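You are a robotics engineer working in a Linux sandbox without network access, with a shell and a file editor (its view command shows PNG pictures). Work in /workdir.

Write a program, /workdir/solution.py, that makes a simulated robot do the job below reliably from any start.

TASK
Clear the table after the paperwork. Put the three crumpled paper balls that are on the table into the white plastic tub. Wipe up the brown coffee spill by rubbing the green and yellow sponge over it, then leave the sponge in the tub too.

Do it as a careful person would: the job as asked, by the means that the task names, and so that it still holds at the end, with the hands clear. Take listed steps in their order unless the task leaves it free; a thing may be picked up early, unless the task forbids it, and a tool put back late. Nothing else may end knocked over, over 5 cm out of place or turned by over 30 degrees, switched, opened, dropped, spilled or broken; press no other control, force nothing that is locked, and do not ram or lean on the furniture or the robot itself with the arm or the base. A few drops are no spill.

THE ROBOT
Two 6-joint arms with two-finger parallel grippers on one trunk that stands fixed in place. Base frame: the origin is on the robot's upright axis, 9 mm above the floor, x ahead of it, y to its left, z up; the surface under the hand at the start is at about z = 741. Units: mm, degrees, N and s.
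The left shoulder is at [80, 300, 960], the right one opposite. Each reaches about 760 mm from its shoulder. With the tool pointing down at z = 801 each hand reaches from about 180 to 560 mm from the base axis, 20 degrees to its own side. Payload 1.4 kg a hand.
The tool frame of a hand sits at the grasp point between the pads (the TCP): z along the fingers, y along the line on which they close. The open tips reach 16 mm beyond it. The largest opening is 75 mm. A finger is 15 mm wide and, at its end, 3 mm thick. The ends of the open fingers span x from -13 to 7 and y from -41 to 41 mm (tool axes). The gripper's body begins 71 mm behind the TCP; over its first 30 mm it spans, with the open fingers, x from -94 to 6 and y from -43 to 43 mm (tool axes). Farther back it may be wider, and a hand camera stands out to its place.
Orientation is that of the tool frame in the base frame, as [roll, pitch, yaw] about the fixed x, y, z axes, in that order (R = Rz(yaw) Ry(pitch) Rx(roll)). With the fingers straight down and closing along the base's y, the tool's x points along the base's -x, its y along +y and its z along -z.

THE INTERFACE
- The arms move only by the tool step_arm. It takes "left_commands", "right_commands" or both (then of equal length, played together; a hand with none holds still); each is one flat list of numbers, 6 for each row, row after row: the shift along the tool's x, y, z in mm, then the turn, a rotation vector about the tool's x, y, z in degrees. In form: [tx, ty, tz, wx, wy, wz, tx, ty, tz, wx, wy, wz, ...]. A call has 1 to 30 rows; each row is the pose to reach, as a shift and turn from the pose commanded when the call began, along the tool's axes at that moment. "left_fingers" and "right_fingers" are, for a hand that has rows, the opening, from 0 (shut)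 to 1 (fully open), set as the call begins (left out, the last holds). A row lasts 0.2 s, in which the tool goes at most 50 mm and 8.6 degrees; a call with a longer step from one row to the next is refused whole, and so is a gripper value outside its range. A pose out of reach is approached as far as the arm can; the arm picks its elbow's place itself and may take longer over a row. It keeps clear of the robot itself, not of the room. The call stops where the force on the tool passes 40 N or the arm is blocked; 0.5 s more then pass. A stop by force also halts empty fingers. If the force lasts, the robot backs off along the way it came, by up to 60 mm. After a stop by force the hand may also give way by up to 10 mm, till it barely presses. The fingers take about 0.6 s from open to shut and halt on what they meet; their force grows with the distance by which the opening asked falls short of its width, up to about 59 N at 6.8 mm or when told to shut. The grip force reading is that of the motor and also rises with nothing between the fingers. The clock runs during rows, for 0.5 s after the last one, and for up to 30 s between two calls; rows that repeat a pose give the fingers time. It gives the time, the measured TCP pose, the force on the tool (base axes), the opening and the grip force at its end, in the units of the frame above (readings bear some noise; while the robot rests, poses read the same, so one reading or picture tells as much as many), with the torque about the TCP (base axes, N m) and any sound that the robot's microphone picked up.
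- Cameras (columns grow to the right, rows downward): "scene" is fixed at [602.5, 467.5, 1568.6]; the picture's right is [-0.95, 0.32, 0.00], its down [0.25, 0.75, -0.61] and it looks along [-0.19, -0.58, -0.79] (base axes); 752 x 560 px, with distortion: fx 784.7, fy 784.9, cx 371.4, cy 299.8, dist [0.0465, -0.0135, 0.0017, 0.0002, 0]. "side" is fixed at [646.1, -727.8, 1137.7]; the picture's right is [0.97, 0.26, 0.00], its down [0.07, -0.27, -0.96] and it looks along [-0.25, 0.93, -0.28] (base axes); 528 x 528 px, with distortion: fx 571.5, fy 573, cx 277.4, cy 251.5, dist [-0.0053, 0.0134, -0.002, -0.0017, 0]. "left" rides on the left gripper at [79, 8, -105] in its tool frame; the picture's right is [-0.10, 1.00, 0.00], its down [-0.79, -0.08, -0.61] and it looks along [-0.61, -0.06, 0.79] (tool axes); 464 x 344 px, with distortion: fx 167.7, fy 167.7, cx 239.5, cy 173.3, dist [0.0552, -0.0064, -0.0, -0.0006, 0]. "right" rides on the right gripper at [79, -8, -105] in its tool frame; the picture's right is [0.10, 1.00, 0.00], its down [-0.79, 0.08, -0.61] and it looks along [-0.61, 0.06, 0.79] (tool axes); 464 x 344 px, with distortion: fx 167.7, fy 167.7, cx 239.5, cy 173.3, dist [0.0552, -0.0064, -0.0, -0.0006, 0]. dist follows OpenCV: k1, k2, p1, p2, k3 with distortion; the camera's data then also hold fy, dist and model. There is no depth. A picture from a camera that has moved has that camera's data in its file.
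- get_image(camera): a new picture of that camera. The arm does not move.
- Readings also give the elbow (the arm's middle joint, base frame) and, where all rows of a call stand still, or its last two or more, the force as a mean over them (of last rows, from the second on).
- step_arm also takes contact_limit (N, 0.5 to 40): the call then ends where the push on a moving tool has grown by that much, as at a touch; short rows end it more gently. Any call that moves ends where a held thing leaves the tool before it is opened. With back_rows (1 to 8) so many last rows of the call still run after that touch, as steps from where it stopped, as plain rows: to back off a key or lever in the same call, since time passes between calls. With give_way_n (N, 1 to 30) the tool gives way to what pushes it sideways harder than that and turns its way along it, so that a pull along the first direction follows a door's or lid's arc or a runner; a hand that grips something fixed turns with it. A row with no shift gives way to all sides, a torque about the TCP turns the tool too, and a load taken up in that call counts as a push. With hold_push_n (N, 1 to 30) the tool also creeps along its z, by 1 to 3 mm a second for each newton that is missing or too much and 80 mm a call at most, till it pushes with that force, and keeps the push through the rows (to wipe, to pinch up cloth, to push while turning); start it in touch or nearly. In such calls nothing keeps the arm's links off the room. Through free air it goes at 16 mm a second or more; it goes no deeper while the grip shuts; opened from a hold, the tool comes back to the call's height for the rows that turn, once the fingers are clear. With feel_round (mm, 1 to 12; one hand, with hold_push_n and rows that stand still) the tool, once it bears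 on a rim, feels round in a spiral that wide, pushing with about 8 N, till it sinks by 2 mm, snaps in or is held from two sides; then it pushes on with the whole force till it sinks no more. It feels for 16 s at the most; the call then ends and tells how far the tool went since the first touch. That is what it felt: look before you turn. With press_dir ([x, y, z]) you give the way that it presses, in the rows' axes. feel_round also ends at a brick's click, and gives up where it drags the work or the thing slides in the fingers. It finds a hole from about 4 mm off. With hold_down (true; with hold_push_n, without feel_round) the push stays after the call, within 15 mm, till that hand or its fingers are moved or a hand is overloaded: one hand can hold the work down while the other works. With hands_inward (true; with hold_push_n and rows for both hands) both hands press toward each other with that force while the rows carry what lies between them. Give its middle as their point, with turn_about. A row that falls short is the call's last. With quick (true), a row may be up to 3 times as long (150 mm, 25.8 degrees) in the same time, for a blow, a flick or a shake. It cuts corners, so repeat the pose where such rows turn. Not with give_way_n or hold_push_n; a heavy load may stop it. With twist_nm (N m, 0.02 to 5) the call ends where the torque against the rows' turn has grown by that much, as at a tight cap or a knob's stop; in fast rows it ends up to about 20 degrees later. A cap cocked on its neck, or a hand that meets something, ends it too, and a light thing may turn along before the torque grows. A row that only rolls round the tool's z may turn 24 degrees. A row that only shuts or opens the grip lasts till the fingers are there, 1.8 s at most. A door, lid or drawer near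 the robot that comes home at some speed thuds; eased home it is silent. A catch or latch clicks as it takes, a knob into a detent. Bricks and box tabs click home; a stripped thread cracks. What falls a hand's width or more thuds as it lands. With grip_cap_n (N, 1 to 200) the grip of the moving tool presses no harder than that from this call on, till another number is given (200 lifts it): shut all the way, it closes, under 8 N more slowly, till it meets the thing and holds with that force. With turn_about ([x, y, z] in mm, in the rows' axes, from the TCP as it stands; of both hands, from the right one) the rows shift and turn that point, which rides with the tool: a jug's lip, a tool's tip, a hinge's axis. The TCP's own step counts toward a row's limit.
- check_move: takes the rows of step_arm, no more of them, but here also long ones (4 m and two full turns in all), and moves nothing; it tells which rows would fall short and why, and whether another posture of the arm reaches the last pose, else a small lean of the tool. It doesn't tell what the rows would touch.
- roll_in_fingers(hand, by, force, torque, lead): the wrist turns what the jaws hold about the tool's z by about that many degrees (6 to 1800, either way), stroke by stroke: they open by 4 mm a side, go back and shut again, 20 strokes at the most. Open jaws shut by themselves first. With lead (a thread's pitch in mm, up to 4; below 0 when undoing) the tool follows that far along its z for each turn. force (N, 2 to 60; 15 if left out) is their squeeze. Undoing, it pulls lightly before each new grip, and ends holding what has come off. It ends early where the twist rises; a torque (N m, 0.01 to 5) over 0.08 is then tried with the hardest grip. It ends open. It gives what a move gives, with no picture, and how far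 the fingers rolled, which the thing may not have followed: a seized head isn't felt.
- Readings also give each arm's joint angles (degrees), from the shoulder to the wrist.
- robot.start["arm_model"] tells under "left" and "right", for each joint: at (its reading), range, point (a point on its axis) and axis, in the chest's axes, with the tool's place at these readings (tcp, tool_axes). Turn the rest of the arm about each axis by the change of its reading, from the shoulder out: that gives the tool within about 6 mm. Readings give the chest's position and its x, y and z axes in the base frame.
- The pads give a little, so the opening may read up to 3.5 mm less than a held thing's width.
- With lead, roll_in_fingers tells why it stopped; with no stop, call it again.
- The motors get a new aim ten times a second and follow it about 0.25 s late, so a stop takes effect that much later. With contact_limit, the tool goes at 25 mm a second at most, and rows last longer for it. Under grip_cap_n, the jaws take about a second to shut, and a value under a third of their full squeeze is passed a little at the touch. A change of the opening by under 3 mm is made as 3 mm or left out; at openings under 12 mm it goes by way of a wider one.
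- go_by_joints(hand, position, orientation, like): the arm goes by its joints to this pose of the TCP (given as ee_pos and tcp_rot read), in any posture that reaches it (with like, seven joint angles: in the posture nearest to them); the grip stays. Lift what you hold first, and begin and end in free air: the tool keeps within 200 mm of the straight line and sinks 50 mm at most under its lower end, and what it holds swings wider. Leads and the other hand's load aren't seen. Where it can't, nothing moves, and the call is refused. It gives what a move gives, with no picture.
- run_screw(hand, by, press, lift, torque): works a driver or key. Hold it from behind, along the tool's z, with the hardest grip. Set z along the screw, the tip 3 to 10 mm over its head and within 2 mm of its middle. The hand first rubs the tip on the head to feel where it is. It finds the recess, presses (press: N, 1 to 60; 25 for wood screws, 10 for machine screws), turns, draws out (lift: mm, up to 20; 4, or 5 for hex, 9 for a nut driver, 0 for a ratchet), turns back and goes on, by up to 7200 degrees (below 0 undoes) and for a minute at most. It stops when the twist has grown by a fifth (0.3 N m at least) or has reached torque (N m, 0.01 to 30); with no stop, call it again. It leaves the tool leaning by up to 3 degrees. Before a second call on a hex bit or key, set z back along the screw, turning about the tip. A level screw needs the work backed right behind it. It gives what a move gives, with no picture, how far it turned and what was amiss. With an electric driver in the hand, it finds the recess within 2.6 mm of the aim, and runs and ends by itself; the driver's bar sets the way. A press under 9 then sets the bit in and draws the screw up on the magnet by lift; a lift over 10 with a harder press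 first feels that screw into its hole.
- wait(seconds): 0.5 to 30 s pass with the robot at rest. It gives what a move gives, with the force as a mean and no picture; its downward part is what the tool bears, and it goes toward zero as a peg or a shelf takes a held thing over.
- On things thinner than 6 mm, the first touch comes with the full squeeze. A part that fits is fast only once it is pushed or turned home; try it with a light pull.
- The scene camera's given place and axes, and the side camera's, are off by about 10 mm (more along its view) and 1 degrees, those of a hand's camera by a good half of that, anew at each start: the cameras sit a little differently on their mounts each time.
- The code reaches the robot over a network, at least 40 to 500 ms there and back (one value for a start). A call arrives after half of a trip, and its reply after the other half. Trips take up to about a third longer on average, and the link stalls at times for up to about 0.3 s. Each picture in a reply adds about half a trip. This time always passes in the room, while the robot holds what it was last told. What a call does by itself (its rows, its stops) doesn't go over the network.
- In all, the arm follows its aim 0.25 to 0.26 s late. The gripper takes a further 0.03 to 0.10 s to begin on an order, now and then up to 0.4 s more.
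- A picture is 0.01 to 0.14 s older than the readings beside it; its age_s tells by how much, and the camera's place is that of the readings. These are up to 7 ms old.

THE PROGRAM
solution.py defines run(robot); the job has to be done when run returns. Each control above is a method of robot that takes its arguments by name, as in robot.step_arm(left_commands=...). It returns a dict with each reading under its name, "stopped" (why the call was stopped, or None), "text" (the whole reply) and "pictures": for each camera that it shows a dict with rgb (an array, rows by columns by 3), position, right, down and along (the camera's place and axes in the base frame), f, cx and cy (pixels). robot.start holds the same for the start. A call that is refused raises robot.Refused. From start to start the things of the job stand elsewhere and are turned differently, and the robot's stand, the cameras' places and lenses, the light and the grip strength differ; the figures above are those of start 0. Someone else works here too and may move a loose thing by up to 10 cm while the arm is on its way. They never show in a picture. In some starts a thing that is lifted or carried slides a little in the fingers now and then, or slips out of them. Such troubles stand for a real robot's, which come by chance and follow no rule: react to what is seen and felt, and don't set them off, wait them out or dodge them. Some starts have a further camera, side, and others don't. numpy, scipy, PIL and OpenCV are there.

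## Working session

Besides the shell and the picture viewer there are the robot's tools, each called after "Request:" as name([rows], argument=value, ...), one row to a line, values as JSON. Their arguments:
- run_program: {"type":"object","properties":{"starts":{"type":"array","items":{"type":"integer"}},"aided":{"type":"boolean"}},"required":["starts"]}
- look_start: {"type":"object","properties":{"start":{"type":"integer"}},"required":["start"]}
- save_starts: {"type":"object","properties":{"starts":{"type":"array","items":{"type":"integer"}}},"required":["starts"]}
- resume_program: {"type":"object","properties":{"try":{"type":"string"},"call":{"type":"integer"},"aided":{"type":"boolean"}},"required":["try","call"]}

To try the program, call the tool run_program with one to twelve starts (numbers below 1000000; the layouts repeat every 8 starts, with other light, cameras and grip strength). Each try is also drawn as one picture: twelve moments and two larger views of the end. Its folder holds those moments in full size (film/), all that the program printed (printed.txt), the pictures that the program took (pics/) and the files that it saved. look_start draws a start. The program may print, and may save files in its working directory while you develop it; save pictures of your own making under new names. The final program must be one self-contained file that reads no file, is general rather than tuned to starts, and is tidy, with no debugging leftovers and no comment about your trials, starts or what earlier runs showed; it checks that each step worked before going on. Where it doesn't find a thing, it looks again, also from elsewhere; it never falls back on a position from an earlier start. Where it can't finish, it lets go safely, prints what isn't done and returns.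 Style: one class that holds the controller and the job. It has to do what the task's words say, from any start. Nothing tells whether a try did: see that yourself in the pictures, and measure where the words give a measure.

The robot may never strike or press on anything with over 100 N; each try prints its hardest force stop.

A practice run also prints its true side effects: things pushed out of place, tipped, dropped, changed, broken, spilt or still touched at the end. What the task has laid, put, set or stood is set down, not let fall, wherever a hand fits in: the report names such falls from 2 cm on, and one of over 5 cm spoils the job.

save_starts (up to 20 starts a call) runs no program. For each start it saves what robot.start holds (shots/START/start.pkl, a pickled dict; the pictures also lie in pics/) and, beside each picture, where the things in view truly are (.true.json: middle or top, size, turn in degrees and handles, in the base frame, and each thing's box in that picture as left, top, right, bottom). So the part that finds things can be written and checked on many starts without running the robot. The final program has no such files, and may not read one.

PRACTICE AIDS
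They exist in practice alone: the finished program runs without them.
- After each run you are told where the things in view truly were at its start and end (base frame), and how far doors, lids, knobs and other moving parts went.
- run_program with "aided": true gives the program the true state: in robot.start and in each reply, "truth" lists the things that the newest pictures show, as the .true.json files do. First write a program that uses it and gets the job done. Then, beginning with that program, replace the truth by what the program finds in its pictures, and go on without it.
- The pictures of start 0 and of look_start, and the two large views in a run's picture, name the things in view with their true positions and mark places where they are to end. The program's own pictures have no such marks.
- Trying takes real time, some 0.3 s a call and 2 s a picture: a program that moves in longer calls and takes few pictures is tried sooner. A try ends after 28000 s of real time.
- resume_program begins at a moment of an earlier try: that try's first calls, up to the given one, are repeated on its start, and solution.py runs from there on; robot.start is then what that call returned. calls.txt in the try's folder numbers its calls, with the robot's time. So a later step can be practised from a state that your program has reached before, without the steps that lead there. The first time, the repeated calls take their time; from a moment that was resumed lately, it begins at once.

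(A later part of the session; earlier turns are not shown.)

```bash
cd /workdir && cat src/7job.py
```

```text
    # ------------------------------------------------------------------ surveying

    def look_from(self, hand, postures):
        """Views from a hand's camera in these postures, all high above the desk; the arm ends parked."""
        views = []
        for posture in postures:
            self.follow(hand, [posture], FAST)
            views += self.look(hand)
        self.park(hand)
        return views

    def look_all_round(self, offset):
        """Views of the whole desk from all cameras."""
        for hand in HANDS:
            self.park(hand)
        views = self.look(*self.fixed_cameras)
        for hand, side in zip(HANDS, (1, -1)):
            views += self.look_from(hand, [[side * (azimuth + offset), 22, 58, 72, 0, 0] for azimuth in (35, 0, -35)])
        return views

    def look_at(self, hand, point):
        """Views of a point from a hand above it and from the main fixed camera; keeps track of the tub."""
        self.park(HANDS[hand == HANDS[0]])
        self.travel(hand, self.viewpoint(hand, point))
        views = self.look(hand, *self.fixed_cameras[:1])
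        self.track_tub(views)
        return views

    def get_bearings(self):
        """Finds the tub, calibrates the cameras and the hands on it, and takes stock of the desk."""
        for hand in HANDS:
            self.park(hand, **{hand + "_fingers": 1})
        views = self.look(*self.fixed_cameras)
        for offset in (0, 18, None):
            finds = [self.search_tub(view, WORK_AREA, np.arange(0, 180, 3)) for view in views]
            score, self.tub = max(finds, key=lambda find: find[0])
            if score > 0.62 or offset is None:
                break
            views = self.look_all_round(offset)
        if score < 0.5:
            raise RuntimeError("the tub was not found")
        for hand in HANDS:
            azimuth = np.clip(self.azimuth(hand, self.tub[:3, 3]), -60, 60)
            views += self.look_from(hand, SURVEY + [azimuth, 0, 0, 0, 0, 0])
            self.calibrate_mount(hand, [view for view in views if view.name == hand])
        for view in views:
            self.place_view(view)
        agreeing = self.calibrate(views)
        self.fixed_cameras = [name for name in self.fixed_cameras if name in agreeing]
        self.take_stock([view for view in views if view.name in agreeing or view.name in HANDS])

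    def take_stock(self, views):
        """Notes what lies on the desk."""
        self.loose = [thing for kind in (BALL, SPONGE) for thing in self.find(kind, views, WORK_AREA)]
        if not len(self.spill):
            self.spill = self.find_spill(views)
        self.map_clutter(views)

    def search_again(self):
        """Takes stock anew, each time from somewhat different places."""
        self.searches, self.dropped = self.searches + 1, False
        views = self.look_all_round(12 * (self.searches % 3 - 1))
        self.track_tub(views)
        self.take_stock(views)

    def find(self, kind, views, area):
        things = self.find_balls(views, area) if kind is BALL else [self.find_sponge(views, area)]
        return [thing for thing in things if thing][:kind.count]

    def lying(self, kind):
        return [thing for thing in self.loose if thing.kind is kind]

    def refind(self, thing, views):
        """Looks for a thing round where it lay; returns it, or one like it, as it lies now, or None."""
        found = self.find(thing.kind, views, around(thing.pose[:3, 3], 140))
        self.loose = found + [old for old in self.loose
                              if old is not thing and all(apart(old.pose, new.pose) > 42 for new in found)]
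        return min(found, key=lambda new: apart(new.pose, thing.pose), default=None)

    # ------------------------------------------------------------------ handling

    def grips(self, hand):
        return HELD_WIDTHS[0] < self.opening(hand) < HELD_WIDTHS[1]

    def holding(self):
        """Whether the thing that was taken is still between the fingers; if it is gone, they open."""
        if self.held and not self.grips(self.held.hand):
            hand, self.held, self.dropped = self.held.hand, None, True
            self.rise(hand)
            self.set_fingers(hand, FULL_OPENING)
        return bool(self.held)

    def fetch(self, kind, purpose):
        """Has the handiest thing of this kind in a hand, unless this try fails."""
        if self.holding() and self.held.kind is kind:
            return True
        self.let_go()
        if self.dropped or not self.lying(kind):
            self.search_again()

        def cost(choice):
            hand, thing = choice
            failures = sum(tried == hand and apart(pose, thing.pose) < 40 for tried, pose in self.failed_grasps)
            return min(self.plan_grasp(hand, thing, purpose).total, 2 * HOPELESS) + 4 * failures ** 2

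        choices = [(hand, thing) for thing in self.lying(kind) for hand in self.hands_by_nearness(thing.pose[:3, 3])]
        if choices:
            hand, thing = min(choices, key=cost)
            if not self.pick_up(hand, thing, purpose):
                self.failed_grasps.append((hand, thing.pose))
        return bool(self.held)

    def approach(self, hand, thing, purpose):
        """Brings the open hand to just above a thing; returns the pose in which to grasp it, or None."""
        plan = self.plan_grasp(hand, thing, purpose)
        if plan.cost >= HOPELESS:
            return None
        hover, near, goal = self.way_in(plan.pose)
        return goal if self.travel(hand, self.posture_for(hand, hover)) and self.glide(hand, near) else None

    def pick_up(self, hand, thing, purpose):
        """Takes a thing from the desk, looking from above and then from close by; tells whether it is held."""
        expected = thing.pose
        for second_try in (False, True):
            thing = self.refind(thing, self.look_at(hand, expected[:3, 3]))
            if not thing or apart(thing.pose, expected) > 45 or (goal := self.approach(hand, thing, purpose)) is None:
                break
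            seen = self.close_look(*self.look(hand), thing)
            if seen is not None and length(step_between(thing.pose, seen)) < (30 if second_try else 18):
                goal, thing.pose = seen @ np.linalg.inv(thing.pose) @ goal, seen
            elif not second_try:
                self.rise(hand)
                continue
            if np.isinf(self.strain(hand, goal)):
                self.rise(hand)
                goal = self.approach(hand, thing, purpose)
            if goal is not None:
                self.grasp(hand, thing, goal)
            break
        self.rise(hand)
        return self.holding()

    def grasp(self, hand, thing, goal):
        """Comes down round a thing in short stages, each of which corrects the last, and shuts the fingers."""
        rising = unit((self.way_in(goal)[1] - goal)[:3, 3])
        if all(self.glide(hand, shifted(goal, height * rising)) for height in (48, 40, 12, 0)):
            self.set_fingers(hand, 0, thing.kind.squeeze)
            if self.grips(hand):
                self.held = self.as_load(hand, self.tool(hand), thing)
                self.loose = [other for other in self.loose if other is not thing]
            else:
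                self.set_fingers(hand, FULL_OPENING)
        self.glide(hand, shifted(goal, STANDOFF * rising))

    def set_down(self, goal, slack):
        """Lowers the held thing from above a pose and lets go if it gets that near; returns it as it lies, or None."""
        load, thing = self.held, None
        near = self.way_in(goal)[1]
        arrived = self.glide(load.hand, near) and self.glide(load.hand, goal)
        if self.holding() and arrived and self.tool(load.hand)[2, 3] < goal[2, 3] + slack:
            pose = self.tool(load.hand) @ load.grip
            thing = SimpleNamespace(kind=load.kind, pose=frame(pose[:3, 3], turn("z", yaw_of(pose))))
            self.set_fingers(load.hand, load.kind.release)
            self.held = None
            self.glide(load.hand, near)
        self.rise(load.hand)
        if thing:
            self.set_fingers(load.hand, FULL_OPENING)
        return thing

    def hover_over(self, goal):
        """Carries the held thing to above a pose; tells whether it got there."""
        arrived = self.travel(self.held.hand, self.posture_for(self.held.hand, self.way_in(goal)[0]))
        return self.holding() and arrived

    def relay(self, target):
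        """Sets the held thing down on the desk where it can be taken better for a target."""
        plan = self.plan_relay(self.held, target)
        if plan.cost < HOPELESS and self.hover_over(plan.pose) and (thing := self.set_down(plan.pose, 20)):
            self.loose.append(thing)

    def let_go(self):
        """Sets down whatever is held: on a free spot, or else on what lies right below it."""
        if self.holding():
            self.relay(self.shoulder[self.held.hand])
        if self.holding():
            hand, self.held, self.dropped = self.held.hand, None, True
            tool = self.tool(hand)
            self.glide(hand, shifted(tool, (self.desk + 25 - tool[2, 3]) * UP), contact_limit=5)
            self.set_fingers(hand, FULL_OPENING)
            self.rise(hand)

    # ------------------------------------------------------------------ the job

    def put_in_tub(self):
        """Sets the held thing down in the tub, making sure from above that the tub is still there."""
        hand = self.held.hand
        self.look_at(hand, self.tub[:3, 3])
        for _ in range(3):
            plan = self.holding() and self.plan_stowing(self.held)
            if not plan or plan.cost >= HOPELESS or not self.hover_over(plan.pose):
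                return
            before = self.tub
            self.track_tub(self.look(hand, *self.fixed_cameras[:1]))
            goal = self.tub @ np.linalg.inv(before) @ plan.pose
            if length(step_between(plan.pose, goal)) < 12:
                if thing := self.set_down(goal, 45):
                    thing.pose = np.linalg.inv(self.tub) @ thing.pose
                    self.stowed.append(thing)
                return

    def count_in_tub(self, kind):
        """Looks from above how many things of a kind are in the tub."""
        middle = self.tub[:3, 3]
        view = self.look_at(self.hands_by_nearness(middle)[0], middle)[0]
        return self.balls_in_tub(view) if kind is BALL else int(self.sponge_in_tub(view))

    def stow(self, kind):
        """Puts all things of a kind into the tub; tells whether they are there and none is left on the desk."""
        relayed, recounts = False, 0
        for _ in range(5 * kind.count + 5):
            if self.fetch(kind, self.stowing_cost):
                relayed = self.plan_stowing(self.held).cost > (HOPELESS if relayed else REGRASP)
                if relayed:
                    self.relay(self.tub[:3, 3])
                else:
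                    self.put_in_tub()
            if not (self.holding() or self.dropped or self.lying(kind)):
                set_down = sum(thing.kind is kind for thing in self.stowed)
                if self.count_in_tub(kind) >= kind.count or (recounts and set_down >= kind.count):
                    return True
                recounts += 1
                if recounts > 3:
                    break
        return False

    def rub(self, poses):
        """Presses the held sponge lightly on the desk and leads it through poses."""
        hand = self.held.hand
        if self.hover_over(poses[0]) and self.glide(hand, shifted(poses[0], 25 * UP)) and self.glide(hand, poses[0]):
            lift = self.corrected(hand, self.aim[hand], self.error[hand])[2, 3] - poses[0, 2, 3]
            path = np.concatenate(np.linspace(poses[:-1], poses[1:], 6, axis=1))
            press = {"hold_push_n": WIPE_PUSH, "press_dir": (-self.aim[hand][2, :3]).tolist()}
            self.reading = self.robot.step_arm(**{hand + "_commands": [0.0] * 6 * 6}, **press)
            self.follow(hand, self.posture_for(hand, shifted(path, lift * UP)), SLOW, **press)
            self.follow(hand, [self.posture_of(hand, shifted(self.aim[hand], 80 * UP))], SLOW)
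            self.bound_trail(hand, [-6, -6, 5], [6, 6, 5])
        self.rise(hand)

    def inspect_spill(self, hand):
        """The coffee that still shows from either side of the spill."""
        middle, views = self.spill.mean(0), []
        sideways = np.cross(UP, unit((middle - self.shoulder[hand]) * [1, 1, 0]))
        for side in (-1, 1):
            self.holding()
            self.travel(hand, self.viewpoint(hand, middle + 170 * side * sideways))
            views += self.look(hand)
        return self.coffee_left(views)

    def wipe(self):
        """Rubs the sponge over the spill until no coffee shows; tells whether that came about."""
        for _ in range(2):
            if not len(self.spill):
                self.search_again()
        stain, relayed = self.spill, False
        for _ in range(9 if len(stain) else 0):
            if not self.fetch(SPONGE, self.wiping_cost):
                continue
            hand, plan = self.held.hand, self.plan_wiping(self.held, stain)
            relayed = plan.cost > (HOPELESS if relayed else REGRASP)
            if relayed:
                self.relay(self.spill.mean(0))
                continue
            self.rub(plan.poses)
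            stain = self.inspect_spill(hand)
            if len(stain) < 4:
                return True
        return False

    def run(self):
        to_do = {"the three paper balls in the tub": lambda: self.stow(BALL),
                 "the coffee wiped up": self.wipe,
                 "the sponge in the tub": lambda: self.stow(SPONGE)}
        try:
            self.get_bearings()
            for outcome, step in list(to_do.items()):
                if step():
                    del to_do[outcome]
        except (RuntimeError, self.robot.Refused) as trouble:
            print("Stopped:", trouble)
        with suppress(self.robot.Refused):
            self.let_go()
            for hand in HANDS:
                self.park(hand)
        print("Not done: " + "; ".join(to_do) if to_do else "The desk is cleared.")


def run(robot):
    DeskClearer(robot).run()
```

```bash
cd /workdir && cat src/4find.py src/5plan.py
```

```text
    def facing_pixels(self, view, middles, offsets):
        """Pixels of points round each middle, given as offsets in the plane that faces the camera."""
        rays = unit(middles - view.pose[:3, 3])
        across = unit(np.cross(rays, UP))
        down = np.cross(rays, across) * (0.86 + 0.14 * np.abs(rays[:, 2:]))
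        return self.project(view, middles[:, None] + offsets @ np.stack([across, down], 1))

    def roundness(self, view, middles, pale, rough, mask):
        """How much of a ball's outline shows round each middle: paler or rougher within than without."""
        spokes = turn("z", np.arange(0, 360, 22.5))[:, :2, 0]
        rings = np.multiply.outer([6, 13, 19, 30, 36], spokes)
        pixels = self.facing_pixels(view, middles, rings.reshape(-1, 2)).reshape(-1, *rings.shape)
        pale, rough, mask = (np.moveaxis(self.sample(image, pixels), 1, 0) for image in (pale, rough, mask))
        shown = mask.min(0) > 0.99
        weights = shown / np.maximum(shown.sum(1, keepdims=True), 0.6 * len(spokes))
        contrast = np.maximum(((pale[:2].mean(0) - pale[3:].mean(0)) * weights).sum(1, keepdims=True), 0.8)
        paler = ((pale[1:3].min(0) + pale[2]) / 2 - pale[3:].max(0)) / (0.7 * contrast)
        rougher = (rough[1:3].min(0) - rough[3:].mean(0)) / 1.3
        return (np.clip(np.maximum(paler, rougher), -0.5, 1) * weights).sum(1)

    def ball_sightings(self, view, area):
        """Round things that a view shows on the desk, each with the log-odds of its being a paper ball."""
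        red, green, blue = self.colours(view)
        tint = np.hypot(blur(blue - red, 0.8), 1.5 * blur(green - (red + blue) / 2, 0.8))
        rough = np.log(blur(np.abs(blue - blur(blue, 1.5)), 1.0) + 0.005)
        mask = self.open_desk(view)
        grid = level_grid(*area, self.desk + BALL.half[2], 4.0)
        pixels = self.project(view, grid)
        tried = (self.sample(mask, pixels) > 0.99) & (self.sample(tint, pixels) < 0.35) & self.at_hand(grid)
        tried &= unit(view.pose[:3, 3] - grid)[..., 2] > 0.2
        if not tried.any():
            return []
        score = np.zeros(tried.shape)
        score[tried] = self.roundness(view, grid[tried], blue - 1.5 * np.clip(tint, 0.08, 0.5), rough, mask)
        score = blur(score, 0.7)
        offsets = combinations(*[np.arange(-33, 34, 1.5)] * 2)
        radius = length(offsets).reshape(45, 45)
        sightings = []
        for peak in zip(*np.nonzero((score == ndimage.maximum_filter(score, 17)) & (score > 0.3))):
            off_ray = length(np.cross(grid - grid[peak], unit(grid[peak] - view.pose[:3, 3])))
            weights = np.maximum(score - 0.75 * score[peak], 0) * (off_ray < 16)
            middle = np.tensordot(weights, grid) / weights.sum()
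            patch = self.facing_pixels(view, middle[None], offsets).reshape(45, 45, 2)
            shade = blur(self.sample(blue, patch), 0.6)
            slope = np.stack(np.gradient(shade), -1) @ [1, 1j]
            edges = slope[radius < 28]
            traits = [score[peak], np.abs((np.abs(edges) * np.exp(4j * np.angle(edges))).sum()) / np.abs(edges).sum(),
                      np.log(np.percentile(np.abs(slope[radius < 14]), 25) + 0.002),
                      np.percentile(self.sample(tint, patch[radius < 20]), 70),
                      min(shade[radius < 14].mean() - np.median(green), 0.6), 1]
            sightings.append(SimpleNamespace(view=view, middle=middle, odds=BALL_TRAIT_WEIGHTS @ traits, traits=traits + [np.median(self.sample(c, patch[radius < 18])) for c in (blue - red, green - (red + blue) / 2)] + [np.median(self.sample(c, patch[radius > 30])) - np.median(self.sample(c, patch[radius < 18])) for c in (blue - red, blue)]))
        return sightings

    def at_hand(self, points):
        """Which points are not far beyond the reach of the arms."""
        return np.min([length(points[..., :2] - self.shoulder[hand][:2]) for hand in HANDS], 0) < 830

    def find_balls(self, views, area):
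        """The paper balls that lie on the desk within an area, the surest first."""
        sightings = [sighting for view in views for sighting in self.ball_sightings(view, area)]
        if not sightings:
            return []
        middles = np.array([s.middle for s in sightings])
        sights = middles - [s.view.pose[:3, 3] for s in sightings]
        rays = unit(sights)
        votes = np.array([self.worth(s.view, s.middle) * np.clip(s.odds, -4, 8) for s in sightings])
        pulls = (np.eye(3) - rays[:, None] * rays[..., None]) * (130 / length(sights))[:, None, None] ** 4
        balls, left = [], np.ones(len(sightings), bool)
        for seed in np.argsort(-votes):
            same = left & (length(np.cross(middles - middles[seed], rays)) < 30)
            if left[seed] and votes[same].sum() > 0:
                sure = same & (votes > 0)
                shift = np.linalg.solve(pulls[sure].sum(0) + np.diag(UP) / 9,
                                        np.einsum("nij,nj->i", pulls[sure], middles[sure] - middles[seed]))
                balls.append(SimpleNamespace(kind=BALL, pose=frame(middles[seed] + shift), votes=votes[same].sum()))
                left &= ~same
        return sorted(balls, key=lambda ball: -ball.votes)

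    def find_sponge(self, views, area):
        """The sponge, from the outline of its green side, or None."""
        images = [np.clip(np.minimum(g - r + 0.05, g - b) / 0.2, 0, 1) for r, g, b in map(self.colours, views)]
        grid = level_grid(area[0] - 80, area[1] + 80, self.desk + 2 * SPONGE.half[2] - 3, 3.0)
        colour, shown = self.overlay(views, images, grid)
        blobs = (blur(colour, 6) - blur(colour, 16)) * self.at_hand(grid)
        peaks = (blobs == ndimage.maximum_filter(blobs, 25)) & (blobs > 0.15)
        best = (0.55, None)
        for middle in grid[peaks]:
            near = shown & (length(grid - middle) < 110)
            points, evidence = grid[near], colour[near]

            def outside(x):
                return outside_box((points - middle - [x[0], x[1], 0]) @ turn("z", x[2]), SPONGE.half, SPONGE.corner)

            def misfit(x):
                return (evidence - 0.5) @ np.tanh(outside(x) / 3)

            x = min(combinations([-15, 0, 15], [-15, 0, 15], range(0, 180, 15)), key=misfit)
            x = optimize.minimize(misfit, x, method="BFGS", options={"gtol": 0.1}).x
            inner, outer = outside(x) < -3, np.abs(outside(x) - 16) < 8
            score = evidence[inner].sum() / max(inner.sum(), 300) - 2 * evidence[outer].sum() / max(outer.sum(), 1)
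            if score > best[0]:
                pose = frame(np.r_[middle[:2] + x[:2], self.desk + SPONGE.half[2]], turn("z", x[2]))
                best = (score, SimpleNamespace(kind=SPONGE, pose=pose, score=score))
        return best[1]

    def close_look(self, view, thing):
        """The pose in which a view from close by shows a thing, or None; for a ball it tells nothing along its ray."""
        middle = thing.pose[:3, 3]
        if thing.kind is SPONGE:
            sponge = self.find_sponge([view], around(middle, 40))
            twist = sponge and (yaw_of(sponge.pose) - yaw_of(thing.pose) + 90) % 180 - 90
            return sponge and frame(sponge.pose[:3, 3], turn("z", yaw_of(thing.pose) + twist))
        sightings = self.ball_sightings(view, around(middle, 70))
        rays = [unit(sighting.middle - view.pose[:3, 3]) for sighting in sightings if sighting.odds > -3]
        offsets = [np.cross(ray, np.cross(ray, middle - view.pose[:3, 3])) for ray in rays]
        return shifted(thing.pose, min(offsets, key=length) * [1, 1, 0.6]) if offsets else None

    def sponge_in_tub(self, view):
        """Whether a view shows the sponge's green or yellow inside the tub."""
        red, green, blue = self.colours(view)
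        coloured = (green - (red + blue) / 2 > 0.15) * self.open_tub(view)
        grid = level_grid(*around(self.tub[:3, 3], 200), self.desk + 45, 3.0)
        return self.sample(coloured, self.project(view, grid)).sum() * 9 > 1500

    def balls_in_tub(self, view):
        """How many balls a view shows in the tub, which is smooth where they are crumpled."""
        grid = level_grid(*around(self.tub[:3, 3], 150), self.desk + TUB_FLOOR + BALL.half[2], 2.0)
        pixels = self.project(view, grid)
        shade = np.sqrt(view.picture["rgb"].mean(-1) + 6)
        rough = self.sample(blur(np.abs(blur(shade, 0.7) - blur(shade, 1.5)), 1.0), pixels)
        shown = self.sample(cv2.erode(self.open_tub(view), None, iterations=3), pixels) > 0.99
        shown &= outside_box(within(self.tub, grid), TUB_HALF, TUB_CORNER) < -10
        if not shown.any():
            return 0
        crumpled = blur(shown & (rough > 0.012 + 2 * np.percentile(rough[shown], 30)), 3) > 0.5
        crumpled = ndimage.binary_opening(ndimage.binary_fill_holes(crumpled), iterations=8)
        return round(4 * unit(view.pose[:3, 3] - grid[crumpled])[:, 2].sum() / BALL_PATCH)

    def coffee_colour(self, view):
        """How much each pixel has the colour of coffee, from 0 to 1."""
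        red, green, blue = self.colours(view)
        return np.clip(np.minimum((red - green - 0.2) / 0.35, (green - blue - 0.15) / 0.3), 0, 1)

    def find_spill(self, views):
        """The points of the desk that the clearest coffee-coloured patch covers."""
        grid = level_grid(*WORK_AREA, self.desk, 3.0)
        colour, _ = self.overlay(views, map(self.coffee_colour, views), grid)
        blobs = (blur(colour, 5) - blur(colour, 20)) * self.at_hand(grid)
        peak = np.unravel_index(blobs.argmax(), blobs.shape)
        patches, _ = ndimage.label(blur(colour, 1) > 0.5 * blur(colour, 5)[peak])
        return grid[(patches == patches[peak]) & (patches > 0) & (blobs[peak] > 0.25)]

    def coffee_left(self, views):
        """The points at and near the spill that are still browner and darker than the wood round them."""
        stains = []
        for view in views:
            red, green, _ = self.colours(view)
            size = int(45 * view.picture["f"] / length(view.pose[:3, 3] - self.spill.mean(0)))
            browner, darker = (image - blur(ndimage.grey_opening(blur(image, 2), size), 2)
                               for image in (blur(red - green, 0.8), -green))
            streak = np.clip(np.minimum((browner - 0.05) / 0.16, (darker - 0.05) / 0.25), 0, 1)
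            stains.append(np.maximum(streak, self.coffee_colour(view)))
        grid = level_grid(*around(self.spill.mean(0), 150), self.desk, 3.0)
        stain, _ = self.overlay(views, stains, grid)
        return grid[(blur(stain, 0.7) > 0.4) & (length(grid[..., None, :] - self.spill[::3]).min(-1) < 25)]

    def map_clutter(self, views):
        """Maps the distance from whatever is neither bare wood nor a thing of the job."""
        grid = level_grid(*WORK_AREA, self.desk + 10, CLUTTER_CELL)
        images = [(blur(r - b, 1.5) > 0.17) * 1.0 for r, _, b in map(self.colours, views)]
        wood, _ = self.overlay(views, images, grid)
        known = (self.gap_to_things(grid) < 14) | (outside_box(within(self.tub, grid), TUB_HALF, TUB_CORNER) < 20)
        clutter = ndimage.binary_opening((blur(wood, 1) < 0.4) & ~known)
        self.clutter = CLUTTER_CELL * (ndimage.distance_transform_edt(~clutter)
                                       - ndimage.distance_transform_edt(clutter))

    # ------------------------------------------------------------------ planning

    @staticmethod
    def hand_points(opening):
        """Points that cover the outside of a hand, in tool axes."""
        finger, body = (np.r_[edges, trace(edges, 16.0)[0]] for edges in (FINGER_EDGES, BODY_EDGES))
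        half = np.r_[finger + [0, opening / 2, 0], body]
        return np.r_[half, half * [1, -1, 1]]

    @staticmethod
    def load_points(load):
        """Points that cover the lower outside of a held thing, in tool axes."""
        if load.kind is BALL:
            return load.grip[:3, 3] + BALL.half[2] * unit(combinations(*[[-1, 0, 1]] * 3))
        return carry(load.grip, box_outline(SPONGE.half[:2], SPONGE.corner, 12.0)[0] - SPONGE.half[2] * UP)

    def gap_to_furniture(self, points):
        """Distance from the walls of the tub and from the robot's own base plate."""
        local = within(self.tub, points)
        beside, above = outside_box(local, TUB_HALF, TUB_CORNER), local[..., 2]
        wall = outside_block(np.maximum(beside, 0.14 * np.minimum(above, 0) - 8 - beside), above)
        middle, half = BASE_PLATE.mean(0), np.ptp(BASE_PLATE, axis=0) / 2
        return np.minimum(wall, outside_block(outside_box(points - middle, half, 0), points[..., 2] - BASE_PLATE[1, 2]))

    def gap_to_things(self, points, but=None):
        """Distance from the balls and the sponge; those in the tub may be nudged a little."""
        placed = [(thing.kind, thing.pose, 0) for thing in self.loose if thing is not but]
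        placed += [(thing.kind, self.tub @ thing.pose, 10) for thing in self.stowed]
        gap = np.full(points.shape[:-1], 1e3)
        for kind, pose, play in placed:
            local = within(pose, points)
            beside = outside_box(local, kind.half, kind.corner)
            gap = np.minimum(gap, outside_block(beside + play, local[..., 2] - kind.half[2]))
        return gap

    def gap_to_clutter(self, points):
        cells = np.moveaxis((points[..., :2] - WORK_AREA[0]) / CLUTTER_CELL, -1, 0)
        beside = ndimage.map_coordinates(self.clutter, cells, order=0, mode="nearest")
        return outside_block(beside, points[..., 2] - self.desk - CLUTTER_HEIGHT)

    def risk(self, points, but=None):
        """A cost for each set of points that grows as it nears anything."""
        furniture = self.gap_to_furniture(points).min(-1)
        return (shortfall(furniture, 24, 10) + shortfall(furniture, 8, 3)
                + shortfall(points[..., 2].min(-1) - self.desk, 7, 3)
                + shortfall(self.gap_to_things(points, but).min(-1), 12, 7)
                + shortfall(np.maximum(self.gap_to_clutter(points).min(-1), -8), 18, 9))

    @staticmethod
    def way_in(poses):
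        """The poses through which the tool comes down to these: the last stretch is square to the closing line."""
        closing = poses[..., :3, 1]
        near = shifted(poses, STANDOFF * unit(UP - closing[..., 2:] * closing))
        return shifted(near, (HOVER - STANDOFF) * UP), near, poses

    def strain(self, hand, poses):
        """A cost for each pose that grows toward the limits of the arm, and is infinite beyond them."""
        postures = self.posture_for(hand, poses)
        room = np.minimum(postures - POSTURE_MIN, POSTURE_MAX - postures)
        cost = shortfall(room, [5, 5, 25, 8, 45, 90], [5, 5, 14, 6, 40, 90]).sum(-1)
        return np.where(room.min(-1) < 0, np.inf, cost)

    def best_visit(self, hand, poses, costs, opening, but=None):
        """The pose to come down to that has the least cost, strain and risk."""
        poses = poses.reshape(-1, 4, 4)
        costs = costs.ravel() + np.max([self.strain(hand, stage) for stage in self.way_in(poses)[::2]], 0)
        points = self.hand_points(opening)
        order = np.argsort(costs)
        best = SimpleNamespace(hand=hand, pose=None, cost=np.inf)
        for batch in np.split(order, range(200, len(order), 200)):
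            if costs[batch[0]] >= min(best.cost, HOPELESS):
                break
            _, near, goal = self.way_in(poses[batch])
            totals = costs[batch] + self.risk(np.concatenate([carry(near, points), carry(goal, points)], 1), but)
            if totals.min() < best.cost:
                best = SimpleNamespace(hand=hand, pose=goal[totals.argmin()], cost=totals.min())
        return best

    @staticmethod
    def attitudes(headings, tilts, leans):
        """Tool axes, and their costs, for fingers that tilt forward and a closing line that leans off the level."""
        heading, tilt, lean = combinations(headings, tilts, leans).T
        return turn("z", heading) @ turn("x", lean) @ turn("y", -tilt) @ FINGERS_DOWN, (tilt / 45) ** 2 + (lean / 22) ** 2

    @staticmethod
    def as_load(hand, tool, thing):
        """A thing as it is held once the fingers have centred it and squared it between them."""
        grip = np.linalg.inv(tool) @ thing.pose
        pitch = np.degrees(np.arctan2(grip[0, 2], grip[2, 2]))
        return SimpleNamespace(kind=thing.kind, hand=hand, grip=frame(grip[:3, 3] * [1, 0, 1], turn("y", pitch)))

    def plan_grasp(self, hand, thing, purpose):
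        """The best grasp of a thing, counting the cost of what it is to be held for.

        Tilted fingers reach past the middle of a ball, which would else be squeezed away from them.
        """
        middle = thing.pose[:3, 3]
        if thing.kind is BALL:
            headings = self.azimuth(hand, middle) + np.arange(-110, 111, 10)
            families = [self.attitudes(headings, np.r_[-20:50:5, 50:71:2], range(-32, 33, 8))]
            rise, beyond = combinations([3, 8, 13, 18, 23], [12, 8, 4, 0]).T[..., None]
            extra = ((rise - 3) / 7) ** 2 + ((beyond - 12) / 3) ** 2
        else:
            headings = yaw_of(thing.pose) + np.array([0, 180])
            families = [self.attitudes(headings, [tilt], range(-15, 16, 5)) for tilt in range(-40, 51, 10)]
            families = [(axes, costs + (axes[:, 2, 1] / 0.15) ** 2) for axes, costs in families]
            rise, beyond = combinations([10, 13, 16], [14, 2, -10]).T[..., None]
            extra = ((rise - 10) / 3) ** 2 + ((beyond - 2) / 9) ** 2
        plans = []
        for axes, costs in families:
            rising = unit(UP - axes[:, 2:, 1] * axes[:, :, 1])
            places = middle + rise[..., None] * rising + beyond[..., None] * axes[:, :, 2] * [1, 1, 0]
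            plan = self.best_visit(hand, frame(places, axes), costs + extra, FULL_OPENING, thing)
            plan.total = plan.cost
            if plan.cost < HOPELESS:
                plan.total += purpose(self.as_load(hand, plan.pose, thing))
            plans.append(plan)
        return min(plans, key=lambda plan: (plan.cost >= HOPELESS, plan.total))

    def plan_setting_down(self, load, spots, costs):
        """The best pose from which a held thing rests on one of these spots."""
        headings = self.azimuth(load.hand, spots.mean(0)) + np.arange(-105, 106, 15)
        axes, awkward = self.attitudes(headings, range(-40, 61, 5), [-20, 0, 20] if load.kind is BALL else [-8, 0, 8])
        if load.kind is SPONGE:
            slant = np.degrees(np.arccos(np.clip((axes @ load.grip[:3, 2])[:, 2], -1, 1)))
            axes, awkward = axes[slant < 22], (slant[slant < 22] / 10) ** 2
        shape = (self.load_points(load) - load.grip[:3, 3]) @ np.swapaxes(axes, 1, 2)
        middles = spots[:, None] + (1 - shape[..., 2].min(1))[:, None] * UP
        points = middles[:, :, None] + shape if load.kind is SPONGE else middles[:, :1, None] + shape[0]
        crowding = (shortfall(self.gap_to_furniture(points).min(-1), 12, 7)
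                    + shortfall(self.gap_to_things(points).min(-1), 8 if load.kind is BALL else 20, 8))
        poses = frame(middles - axes @ load.grip[:3, 3], axes)
        return self.best_visit(load.hand, poses, costs[:, None] + awkward + crowding, load.kind.release)

    def plan_stowing(self, load):
        """Where to set a thing down in the tub; the balls are packed into the near end to leave room for the sponge."""
        spots = combinations(np.arange(-88, 89, 11), np.arange(-30, 31, 15), [TUB_FLOOR - TUB_HEIGHT])
        costs = np.zeros(len(spots))
        if load.kind is BALL:
            near_end = np.sign(within(self.tub, self.nearest_shoulder(self.tub[:3, 3]))[0])
            berth = [38 * near_end, 30] if self.stowed else [82 * near_end, 0]
            costs = np.hypot(spots[:, 0] - berth[0], np.abs(spots[:, 1]) - berth[1]) / 9
        return self.plan_setting_down(load, carry(self.tub, spots), np.minimum(costs, 5) - 1)

    def hands_by_nearness(self, point):
        return sorted(HANDS, key=lambda hand: length(self.shoulder[hand] - point))

    def nearest_shoulder(self, point):
        return self.shoulder[self.hands_by_nearness(point)[0]]

    def plan_relay(self, load, target):
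        """Where to set a thing down on the desk so that the hand nearest to a target can take it well."""
        taker = self.nearest_shoulder(target)
        spots = level_grid(*WORK_AREA, self.desk, 20.0).reshape(-1, 3)
        room = np.min([self.gap_to_clutter(spots), self.gap_to_things(spots),
                       outside_box(within(self.tub, spots), TUB_HALF, TUB_CORNER) - 20,
                       length(spots[:, None] - self.spill[::5]).min(1, initial=1e3),
                       spots[:, 0] - BASE_PLATE[1, 0] - 60], 0)
        costs = (shortfall(room, 80, 20) + shortfall(-length((spots - taker)[:, :2]), -420, 70)
                 + shortfall(-length((spots - self.shoulder[load.hand])[:, :2]), -400, 100))
        best = np.argsort(costs)[:40]
        return self.plan_setting_down(load, spots[best], costs[best])

    def plan_wiping(self, load, stain):
        """Poses that rub the flat of the held sponge to and fro over a stain, in overlapping lanes."""
        points = np.r_[self.hand_points(SPONGE.half[1] * 2), self.load_points(load) + 8 * load.grip[:3, 2]]
        best = SimpleNamespace(cost=np.inf)
        for yaw in range(0, 360, 10):
            middle = frame(stain.mean(0) + SPONGE.half[2] * UP, turn("z", yaw))
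            local = within(middle, stain)
            low, high = local.min(0) - [-10, WIPE_OVERRUN, 0], local.max(0) + [-10, WIPE_OVERRUN, 0]
            lanes = np.linspace(low[0], high[0], int(abs(high[0] - low[0]) / 35) + 2)
            corners = np.array([(x, y, 0) for x in lanes for y in (low[1], high[1], low[1])])
            poses = middle @ frame(corners) @ np.linalg.inv(load.grip)
            cost = (self.strain(load.hand, shifted(poses, -15 * UP)) + self.risk(carry(poses, points))).max()
            if cost < best.cost:
                best = SimpleNamespace(cost=cost, poses=poses)
        return best

    def viewpoint(self, hand, point):
        """The posture in which the hand points steeply at a point from well above everything."""
        axes, slant = self.attitudes([self.azimuth(hand, point)], np.arange(-20, 60, 4), [0])
        heights = np.arange(185.0, 350.0, 40.0)[:, None]
        poses = frame(np.r_[point[:2], self.desk] + heights[..., None] * axes[:, :, 2] / axes[:, 2:, 2], axes)
        costs = 6 * slant + heights / 100 + self.strain(hand, poses)
        return self.posture_for(hand, poses.reshape(-1, 4, 4)[costs.argmin()])

    def stowing_cost(self, load):
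        return min(self.plan_stowing(load).cost, REGRASP)

    def wiping_cost(self, load):
        return min(self.plan_wiping(load, self.spill).cost, REGRASP) + 0.3 * self.stowing_cost(load)
```

```bash
cd /workdir && cat src/3see.py src/dev.py ed.py build.py ev lg
```

```text
    # ------------------------------------------------------------------ cameras

    def look(self, *cameras):
        """New views from these cameras."""
        return [self.make_view(name, self.robot.get_image(camera=name)["pictures"][name]) for name in cameras]

    def make_view(self, name, picture):
        postures = {hand: self.posture_of(hand, self.read_pose(hand)) for hand in HANDS}
        openings = {hand: self.opening(hand) for hand in HANDS}
        view = SimpleNamespace(name=name, picture=picture, told=self.told_pose(picture), postures=postures,
                               openings=openings, log=np.log(blur(picture["rgb"], 0.7) + 6))
        self.place_view(view)
        return view

    @staticmethod
    def told_pose(picture):
        axes = np.array([picture["right"], picture["down"], picture["along"]], float).T
        return frame(picture["position"], Rotation.from_matrix(axes).as_matrix())

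    def camera_pose(self, view, error):
        """Where the camera truly is if its readings are off by this error."""
        if view.name not in HANDS:
            return view.told @ nudge(error)
        tool = view.told @ np.linalg.inv(self.told_mount[view.name])
        return self.corrected(view.name, tool, error) @ self.mount[view.name]

    def place_view(self, view):
        """Gives a view its calibrated pose and marks the pixels that the robot does not cover."""
        view.pose = self.camera_pose(view, self.error[view.name])
        solids = [combinations(*BASE_PLATE.T)]
        for hand in HANDS:
            solids += self.arm_solids(hand, view.postures[hand], view.openings[hand], hand == view.name)
        if self.held:
            box = combinations(*np.outer(self.held.kind.half + 4, [-1, 1]))
            solids.append(carry(self.tool(self.held.hand) @ self.held.grip, box))
        view.free = 1 - self.silhouette(view, solids)

    def silhouette(self, view, solids):
        mask = np.zeros(view.log.shape[:2], np.float32)
        for corners in solids:
            points = np.linspace(corners[:, None], corners[None], 5).reshape(-1, 3)
            pixels = self.project(view, points)
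            pixels = pixels[pixels[:, 0] > -9000]
            if len(pixels) > 2:
                cv2.fillConvexPoly(mask, cv2.convexHull(np.round(pixels).astype(np.int32)), 1)
        return mask

    @staticmethod
    def project(view, points, pose=None):
        """Pixels of points; those far outside the field of view get a large negative value."""
        picture = view.picture
        local = carry(np.linalg.inv(view.pose if pose is None else pose), points)
        depth = np.maximum(local[..., 2], 1e-3)
        x, y = local[..., 0] / depth, local[..., 1] / depth
        k1, k2, p1, p2, k3 = picture.get("dist", np.zeros(5))
        r2 = x * x + y * y
        radial = 1 + r2 * (k1 + r2 * (k2 + r2 * k3))
        u = picture["f"] * (x * radial + 2 * p1 * x * y + p2 * (r2 + 2 * x * x)) + picture["cx"]
        v = picture.get("fy", picture["f"]) * (y * radial + p1 * (r2 + 2 * y * y) + 2 * p2 * x * y) + picture["cy"]
        field = 1.5 * (np.hypot(*view.log.shape[:2]) / 2 / picture["f"]) ** 2 + 0.5
        return np.where((r2 < field)[..., None], np.stack([u, v], -1), -1e4)

    @staticmethod
    def sample(image, pixels):
        return ndimage.map_coordinates(image, [pixels[..., 1], pixels[..., 0]], order=1)

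    def open_desk(self, view):
        """Mask of the pixels that neither the robot nor the tub covers."""
        shell = np.r_[RIM[::4] * 1.03, RIM[::4] * [0.9, 0.84, 0] - TUB_HEIGHT * UP]
        return view.free * (1 - self.silhouette(view, [carry(self.tub, shell)]))

    def open_tub(self, view):
        """Mask of the pixels that show the inside of the tub."""
        return view.free * self.silhouette(view, [carry(self.tub, RIM[::2] * [0.93, 0.89, 1])])

    def overlay(self, views, images, grid):
        """The weighted mean of what the views show at points on the desk, and where any shows something."""
        total, weights = 0, 1e-9
        for view, image in zip(views, images):
            pixels = self.project(view, grid)
            weight = (self.sample(self.open_desk(view), pixels) > 0.99) * self.worth(view, grid)
            total, weights = total + weight * self.sample(image, pixels), weights + weight
        return (total / weights).astype(np.float32), weights > 1e-6

    @staticmethod
    def worth(view, points):
        """How well a view places points on a level plane: pixels per mm, less for a slanting look."""
        ray = view.pose[:3, 3] - points
        return view.picture["f"] * np.maximum(ray[..., 2], 1) / length(ray) ** 2

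    def find_edges(self, view, image, points, runs, pose, reach, least):
        """For each point of an outline, the steepest fall of the image from its left to its right."""
        pixels = self.project(view, points, pose)
        along = unit(self.project(view, points + runs, pose) - pixels)
        normals = np.stack([-along[:, 1], along[:, 0]], -1)
        line = pixels[:, None] + np.arange(-reach, reach + 0.1, 0.25)[:, None] * normals[:, None]
        fall = self.sample(image, line - normals[:, None]) - self.sample(image, line + normals[:, None])
        best = line[np.arange(len(line)), fall.argmax(1)]
        return SimpleNamespace(pixels=best, normals=normals, found=fall.max(1) > least, line=line)

    def edge_misses(self, view, edges, points, pose):
        misses = ((self.project(view, points, pose) - edges.pixels) * edges.normals).sum(-1)
        return np.clip(misses[edges.found], -60, 60)

    @staticmethod
    def solve(misses, guess, spread):
        """Robust least squares for unknowns that are expected near zero, with this spread."""
        def residuals(x):
            miss = misses(x)
            return np.r_[x / spread, np.sign(miss) * np.sqrt(np.log1p(miss * miss))]
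        return optimize.least_squares(residuals, guess, x_scale=spread, ftol=1e-5, max_nfev=40).x

    # ------------------------------------------------------------------ calibration

    def calibrate_mount(self, hand, views):
        """Places the camera on its hand by the outline of the open fingers, which all views share."""
        darkness = -np.mean([view.log[..., 0] for view in views], 0)
        chains = (trace(FINGER_OUTLINE, 3.0), trace(FINGER_OUTLINE[::-1] * [1, -1, 1], 3.0))
        points, runs = (np.concatenate(part) for part in zip(*chains))
        view, told = views[0], self.told_mount[hand]
        error = np.zeros(6)
        for reach in (20, 10, 5, 3):
            edges = self.find_edges(view, darkness, points, runs, told @ nudge(error), reach, 0.08)
            error = self.solve(lambda x: self.edge_misses(view, edges, points, told @ nudge(x)) / (0.4 * reach),
                               error, np.array([4, 4, 8, 0.3, 0.3, 0.3]))
        if (np.abs(self.edge_misses(view, edges, points, told @ nudge(error))) < 1.5).sum() > 0.5 * len(points):
            self.mount[hand] = told @ nudge(error)

    def rim_edges(self, view, tub, pose, reach):
        edges = self.find_edges(view, np.exp(view.log[..., 2] / 2), carry(tub, RIM), RIM_RUN @ tub[:3, :3].T,
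                                pose, reach, 0.7)
        edges.visible = self.sample(view.free, edges.line).min(1) > 0.99
        edges.found &= edges.visible
        return edges

    def lock_on_rim(self, view):
        """The rim's edges in a view whose pose is only roughly known, or None."""
        rim = carry(self.tub, RIM)
        outward = np.cross(RIM_RUN @ self.tub[:3, :3].T, UP)
        ray = self.tub[:3, 3] - view.pose[:3, 3]
        across = unit(np.cross(ray, UP))
        slide = np.arange(-66, 67, 6) / length(ray)
        turns = combinations(slide, slide, np.radians(np.arange(-9, 10, 3)))
        turns = Rotation.from_rotvec(turns @ [across, np.cross(unit(ray), across), unit(ray)]).as_matrix()
        poses = frame(view.pose[:3, 3], turns @ view.pose[:3, :3])
        inner, outer = (self.project(view, rim + side * outward, poses) for side in (-6, 8))
        shown = np.minimum(self.sample(view.free, inner), self.sample(view.free, outer)) > 0.99
        contrast = self.sample(view.log[..., 2], inner) - self.sample(view.log[..., 2], outer)
        pose = poses[(np.clip(contrast, -0.3, 0.6) * shown).sum(1).argmax()]
        error = np.zeros(6)
        for reach in (8, 5, 3, 2):
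            edges = self.rim_edges(view, self.tub, pose @ nudge(error), reach)
            error = self.solve(lambda x: self.edge_misses(view, edges, rim, pose @ nudge(x)) / (0.3 * reach),
                               error, np.array([15, 15, 20, 3, 3, 3.0]))
        fitting = (np.abs(self.edge_misses(view, edges, rim, pose @ nudge(error))) < 1.2).sum()
        return edges if fitting > max(0.4 * len(rim), 0.65 * edges.visible.sum()) else None

    def calibrate(self, views):
        """Finds the desk's height and the errors of all cameras and hands from the rim of the tub.

        Returns the names of the cameras whose views agree with the result.
        """
        names = sorted({view.name for view in views})
        spread = [[40, 40, 15, 5]] + [[3, 3, 3, 3, 2, 4] if n in HANDS else [8, 8, 16, 1, 1, 1] for n in names]
        spread = np.concatenate(spread).astype(float)
        rough = self.tub

        def unpack(x):
            return shifted(rough @ frame(np.zeros(3), turn("z", x[3])), x[:3]), dict(zip(names, x[4:].reshape(-1, 6)))

        def misses(x):
            tub, errors = unpack(x)
            return [self.edge_misses(view, edges, carry(tub, RIM), self.camera_pose(view, errors[view.name]))
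                    for view, edges in sightings]

        sightings = [(view, edges) for view in views if (edges := self.lock_on_rim(view))]
        if not sightings:
            return set()
        x = np.zeros(len(spread))
        for scale in (20.0, 4.0, 2.0, 2.0):
            x = self.solve(lambda x: np.concatenate(misses(x)) / scale, x, spread)
            self.tub, errors = unpack(x)
            self.error.update(errors)
            for view in views:
                self.place_view(view)
            if scale < 5:
                sightings = [(view, self.rim_edges(view, self.tub, view.pose, 4)) for view in views]
        self.desk = self.tub[2, 3] - TUB_HEIGHT
        agreeing = [view for view, miss in zip(views, misses(x)) if (np.abs(miss) < 1.5).sum() > 0.4 * len(RIM)]
        for name in {view.name for view in agreeing}:
            self.white[name] = np.mean([self.rim_colour(view) for view in agreeing if view.name == name], 0)
        return {view.name for view in agreeing}

    def rim_colour(self, view):
        """Logarithmic colour cast of a view, taken from the white of the tub."""
        pixels = self.project(view, carry(self.tub, np.concatenate([RIM * size for size in (0.96, 0.8, 0.5)])))
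        pixels = pixels[self.sample(view.free, pixels) > 0.99]
        colours = np.stack([self.sample(view.log[..., c], pixels) for c in range(3)], -1)
        colours = colours[colours.max(1) <= max(np.log(245), np.percentile(colours.max(1), 15))]
        return np.median(colours - colours.mean(1, keepdims=True), 0)

    # ------------------------------------------------------------------ finding things

    def colours(self, view):
        """Logarithmic red, green and blue without the camera's colour cast."""
        return np.moveaxis(view.log - self.white[view.name].astype(np.float32), -1, 0)

    def search_tub(self, view, area, yaws):
        """How much of the tub's outline shows where it is likeliest within an area, and the rim's pose there."""
        cell = 4.0
        grid = level_grid(area[0] - 160, area[1] + 160, self.desk + TUB_HEIGHT, cell)
        pixels = self.project(view, grid)
        shown = ndimage.binary_erosion(self.sample(view.free, pixels) > 0.99, iterations=2)
        slopes = np.stack(np.gradient(blur(self.sample(view.log[..., 2], pixels), 1.0)), -1)
        slopes *= (shown / np.hypot(length(slopes), 0.1))[..., None]
        best = (-1.0, None)
        for axes in turn("z", yaws):
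            kernel = np.zeros((81, 81, 2), np.float32)
            spots = np.round(RIM @ axes.T / cell).astype(int) + 40
            np.add.at(kernel, (spots[:, 0], spots[:, 1]), np.cross(UP, RIM_RUN @ axes.T)[:, :2] / len(RIM))
            score = cv2.matchTemplate(slopes, kernel, cv2.TM_CCORR)
            i, j = np.unravel_index(score.argmax(), score.shape)
            if score[i, j] > best[0]:
                best = (score[i, j], frame(grid[i + 40, j + 40], axes))
        return best

    def fit_tub(self, view, rough, least_share):
        """The tub's pose near a rough one, or None unless a calibrated view shows this share of its rim there."""
        def misses(x):
            return self.edge_misses(view, edges, carry(rough @ nudge(x), RIM), view.pose)

        x = np.zeros(6)
        for reach in (14, 8, 5, 3):
            edges = self.rim_edges(view, rough @ nudge(x), view.pose, reach)
            x = self.solve(lambda x: misses(x) / (0.5 * reach), x, np.array([8, 8, 5, 0.7, 0.7, 2]))
        runs = RIM_RUN[edges.found][np.abs(misses(x)) < 2, :2]
        pinned = np.linalg.eigvalsh(runs.T @ runs)[0] > 6
        if pinned and len(runs) > max(0.8 * edges.visible.sum(), least_share * len(RIM)):
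            return rough @ nudge(x * [1, 1, 0, 0, 0, 1])
        return None

    def track_tub(self, views):
        """Updates the tub's pose; of the views that show it well, the first has the last word."""
        for view in reversed(views):
            tub = self.fit_tub(view, self.tub, 0.35)
            if tub is None:
                yaws = yaw_of(self.tub) + np.arange(-36, 37, 3)
                tub = self.fit_tub(view, self.search_tub(view, around(self.tub[:3, 3], 130), yaws)[1], 0.5)
            self.tub = self.tub if tub is None else tub


# ---- development recorder
import pickle, time, traceback
np.set_printoptions(precision=1, suppress=True, linewidth=200)
_LOG = []
def _say(*a):
    _LOG.append(' '.join(str(x) for x in a))
def _fmt(x):
    if isinstance(x, SimpleNamespace):
        d = vars(x)
        if 'count' in d: return 'kind%d' % x.count
        if 'log' in d: return 'v:' + x.name
        o = ('B' if x.kind is BALL else 'S') if 'kind' in d else ''
        if 'hand' in d: o += x.hand[0]
        if d.get('pose') is not None: o += _fmt(x.pose)
        if 'grip' in d: o += 'g' + _fmt(x.grip[:3, 3])
        return o + ''.join(' %s=%.1f' % (k, d[k]) for k in ('cost', 'total', 'votes', 'score') if k in d)
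    if isinstance(x, np.ndarray):
        if x.shape == (4, 4): return '(%.0f %.0f %.0f|%.0f t%.0f)' % (*x[:3, 3], np.degrees(np.arctan2(-x[0, 1], x[1, 1])), np.degrees(np.arccos(min(1, abs(x[2, 2])))))
        return str(x.round(0).astype(int)) if x.size <= 6 and x.ndim == 1 else 'arr%s' % (x.shape,)
    if isinstance(x, (list, tuple)): return '[' + ', '.join(map(_fmt, x[:5])) + ']'
    if callable(x): return ''
    return '%.1f' % x if isinstance(x, float) else str(x)
class _Rec:
    def __init__(s, robot):
        s.r = robot; s.start = robot.start; s.Refused = robot.Refused; s.calls = []
    def __getattr__(s, name):
        def f(**kw):
            r = getattr(s.r, name)(**kw)
            s.calls.append((name, kw, {k: v for k, v in r.items() if k != 'pictures'}))
            n = len(s.calls)
            extra = [k + ':' + str(v)[:150] for k, v in r.items() if v and k not in s.start and k != 'truth' and 'joints allow' not in k and 'mean force' not in k]
            if r.get('stopped') or extra: _say('   #%d' % n, 'STOP' if r.get('stopped') else '', r.get('stopped') or '', *extra)
            return r
        return f
def _wrap(name):
    f = getattr(DeskClearer, name)
    def g(self, *a, **k):
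        n0 = len(self.robot.calls)
        r = f(self, *a, **k); x = ''
        if name == 'set_fingers': x = 'w=%.1f f=%.1f tool %s trail %s F%s' % (self.opening(a[0]), self.reading[a[0] + '_grasp_force'], _fmt(self.tool(a[0])), _fmt((self.aim[a[0]] - self.read_pose(a[0]))[:3, 3]), self.reading[a[0] + '_contact_force'])
        if name in ('track_tub', 'calibrate'): x = _fmt(self.tub)
        if name == 'calibrate': x += str({h: self.error[h].round(1).tolist() for h in HANDS})
        if name == 'take_stock': x = _fmt(self.loose) + (_fmt(self.spill.mean(0)) if self.spill is not None else '')
        if name == 'look': x = 'pic%d' % sum(c[0] == 'get_image' for c in self.robot.calls); a = ()
        if name == 'pick_up': x = _fmt(self.held)
        _say('#%d-%d' % (n0, len(self.robot.calls)), name, *map(_fmt, a), '->', _fmt(r), x)
        return r
    setattr(DeskClearer, name, g)
for _n in 'set_fingers track_tub calibrate take_stock refind close_look pick_up set_down relay plan_grasp stow wipe rub balls_in_tub count_in_tub coffee_left'.split():
    if hasattr(DeskClearer, _n): _wrap(_n)
def run(robot):
    rec = _Rec(robot); t = time.process_time()
    try: DeskClearer(rec).run()
    except Exception: _say(traceback.format_exc()); print(traceback.format_exc()[-600:])
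    pickle.dump(({k: v for k, v in robot.start.items()}, rec.calls), open('rec.pkl', 'wb'))
    open('log.txt', 'w').write('\n'.join(_LOG) + '\n')
    print('calls', len(rec.calls), 'cpu %.0f' % (time.process_time() - t))
import re
def sub(f,a,b):
    p='src/'+f+'.py';s=open(p).read();assert s.count(a)==1,(f,s.count(a),a);open(p,'w').write(s.replace(a,b))
def meth(f,name,text):
    "replace a method"
    p='src/'+f+'.py';s=open(p).read()
    m=re.search(r'(    @staticmethod\n)?    def %s\(.*?(?=\n    def |\n    @static|\n    # ---|\n\ndef |\Z)'%name,s,re.S);assert m,name
    open(p,'w').write(s[:m.start()]+text.lstrip('\n')+s[m.end()+(0 if text else 1):])
import glob,sys
s=''.join(open(f).read() for f in sorted(glob.glob('src/[0-9]*.py')))
open('sol.py','w').write(s)
if len(sys.argv)>1: open('solution.py','w').write(s+(open('src/dev.py').read() if sys.argv[1]=='dev' else ''))
#!/bin/bash
# events of note in a run
./lg $1 ${2:-120} | grep 'STOP\|-> False\|-> None $\|take_stock\|relay\|count_in\|coffee_left\|Error\|sound\|thud' | grep -v ' rub ' | sed 's/stopped in row [0-9]* ([a-z]* hand)://; s/; the commanded.*//; s/take_stock -> None/stock/; s/coffee_left \[.*\] -> arr/cof/; s/ v[0-9.]*//g' | tail -n +2 | tr '\n' ' '; echo
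#!/bin/bash
grep -v 'set_fingers .* 75.0\|track_tub' runs/$1/log.txt | sed 's/|-0 t0//g; s/\[v:scene, v:[a-z]*, v:[a-z]*, v:[a-z]*, v:[a-z]*\]//; s/ -> None w/ w/; s/votes=/v/g; s/cost=/c/g; s/total=/T/g; s/score=/s/g; s/#[0-9]*-/#/; s/  */ /g; s/plan_grasp [a-z]* [BS]([^)]*)[^>]*>/plan/; s/refind [BS]([^)]*)[^[]*/refind /; s/set_fingers/fing/; s/v://g' | cut -c1-${2:-230}
```

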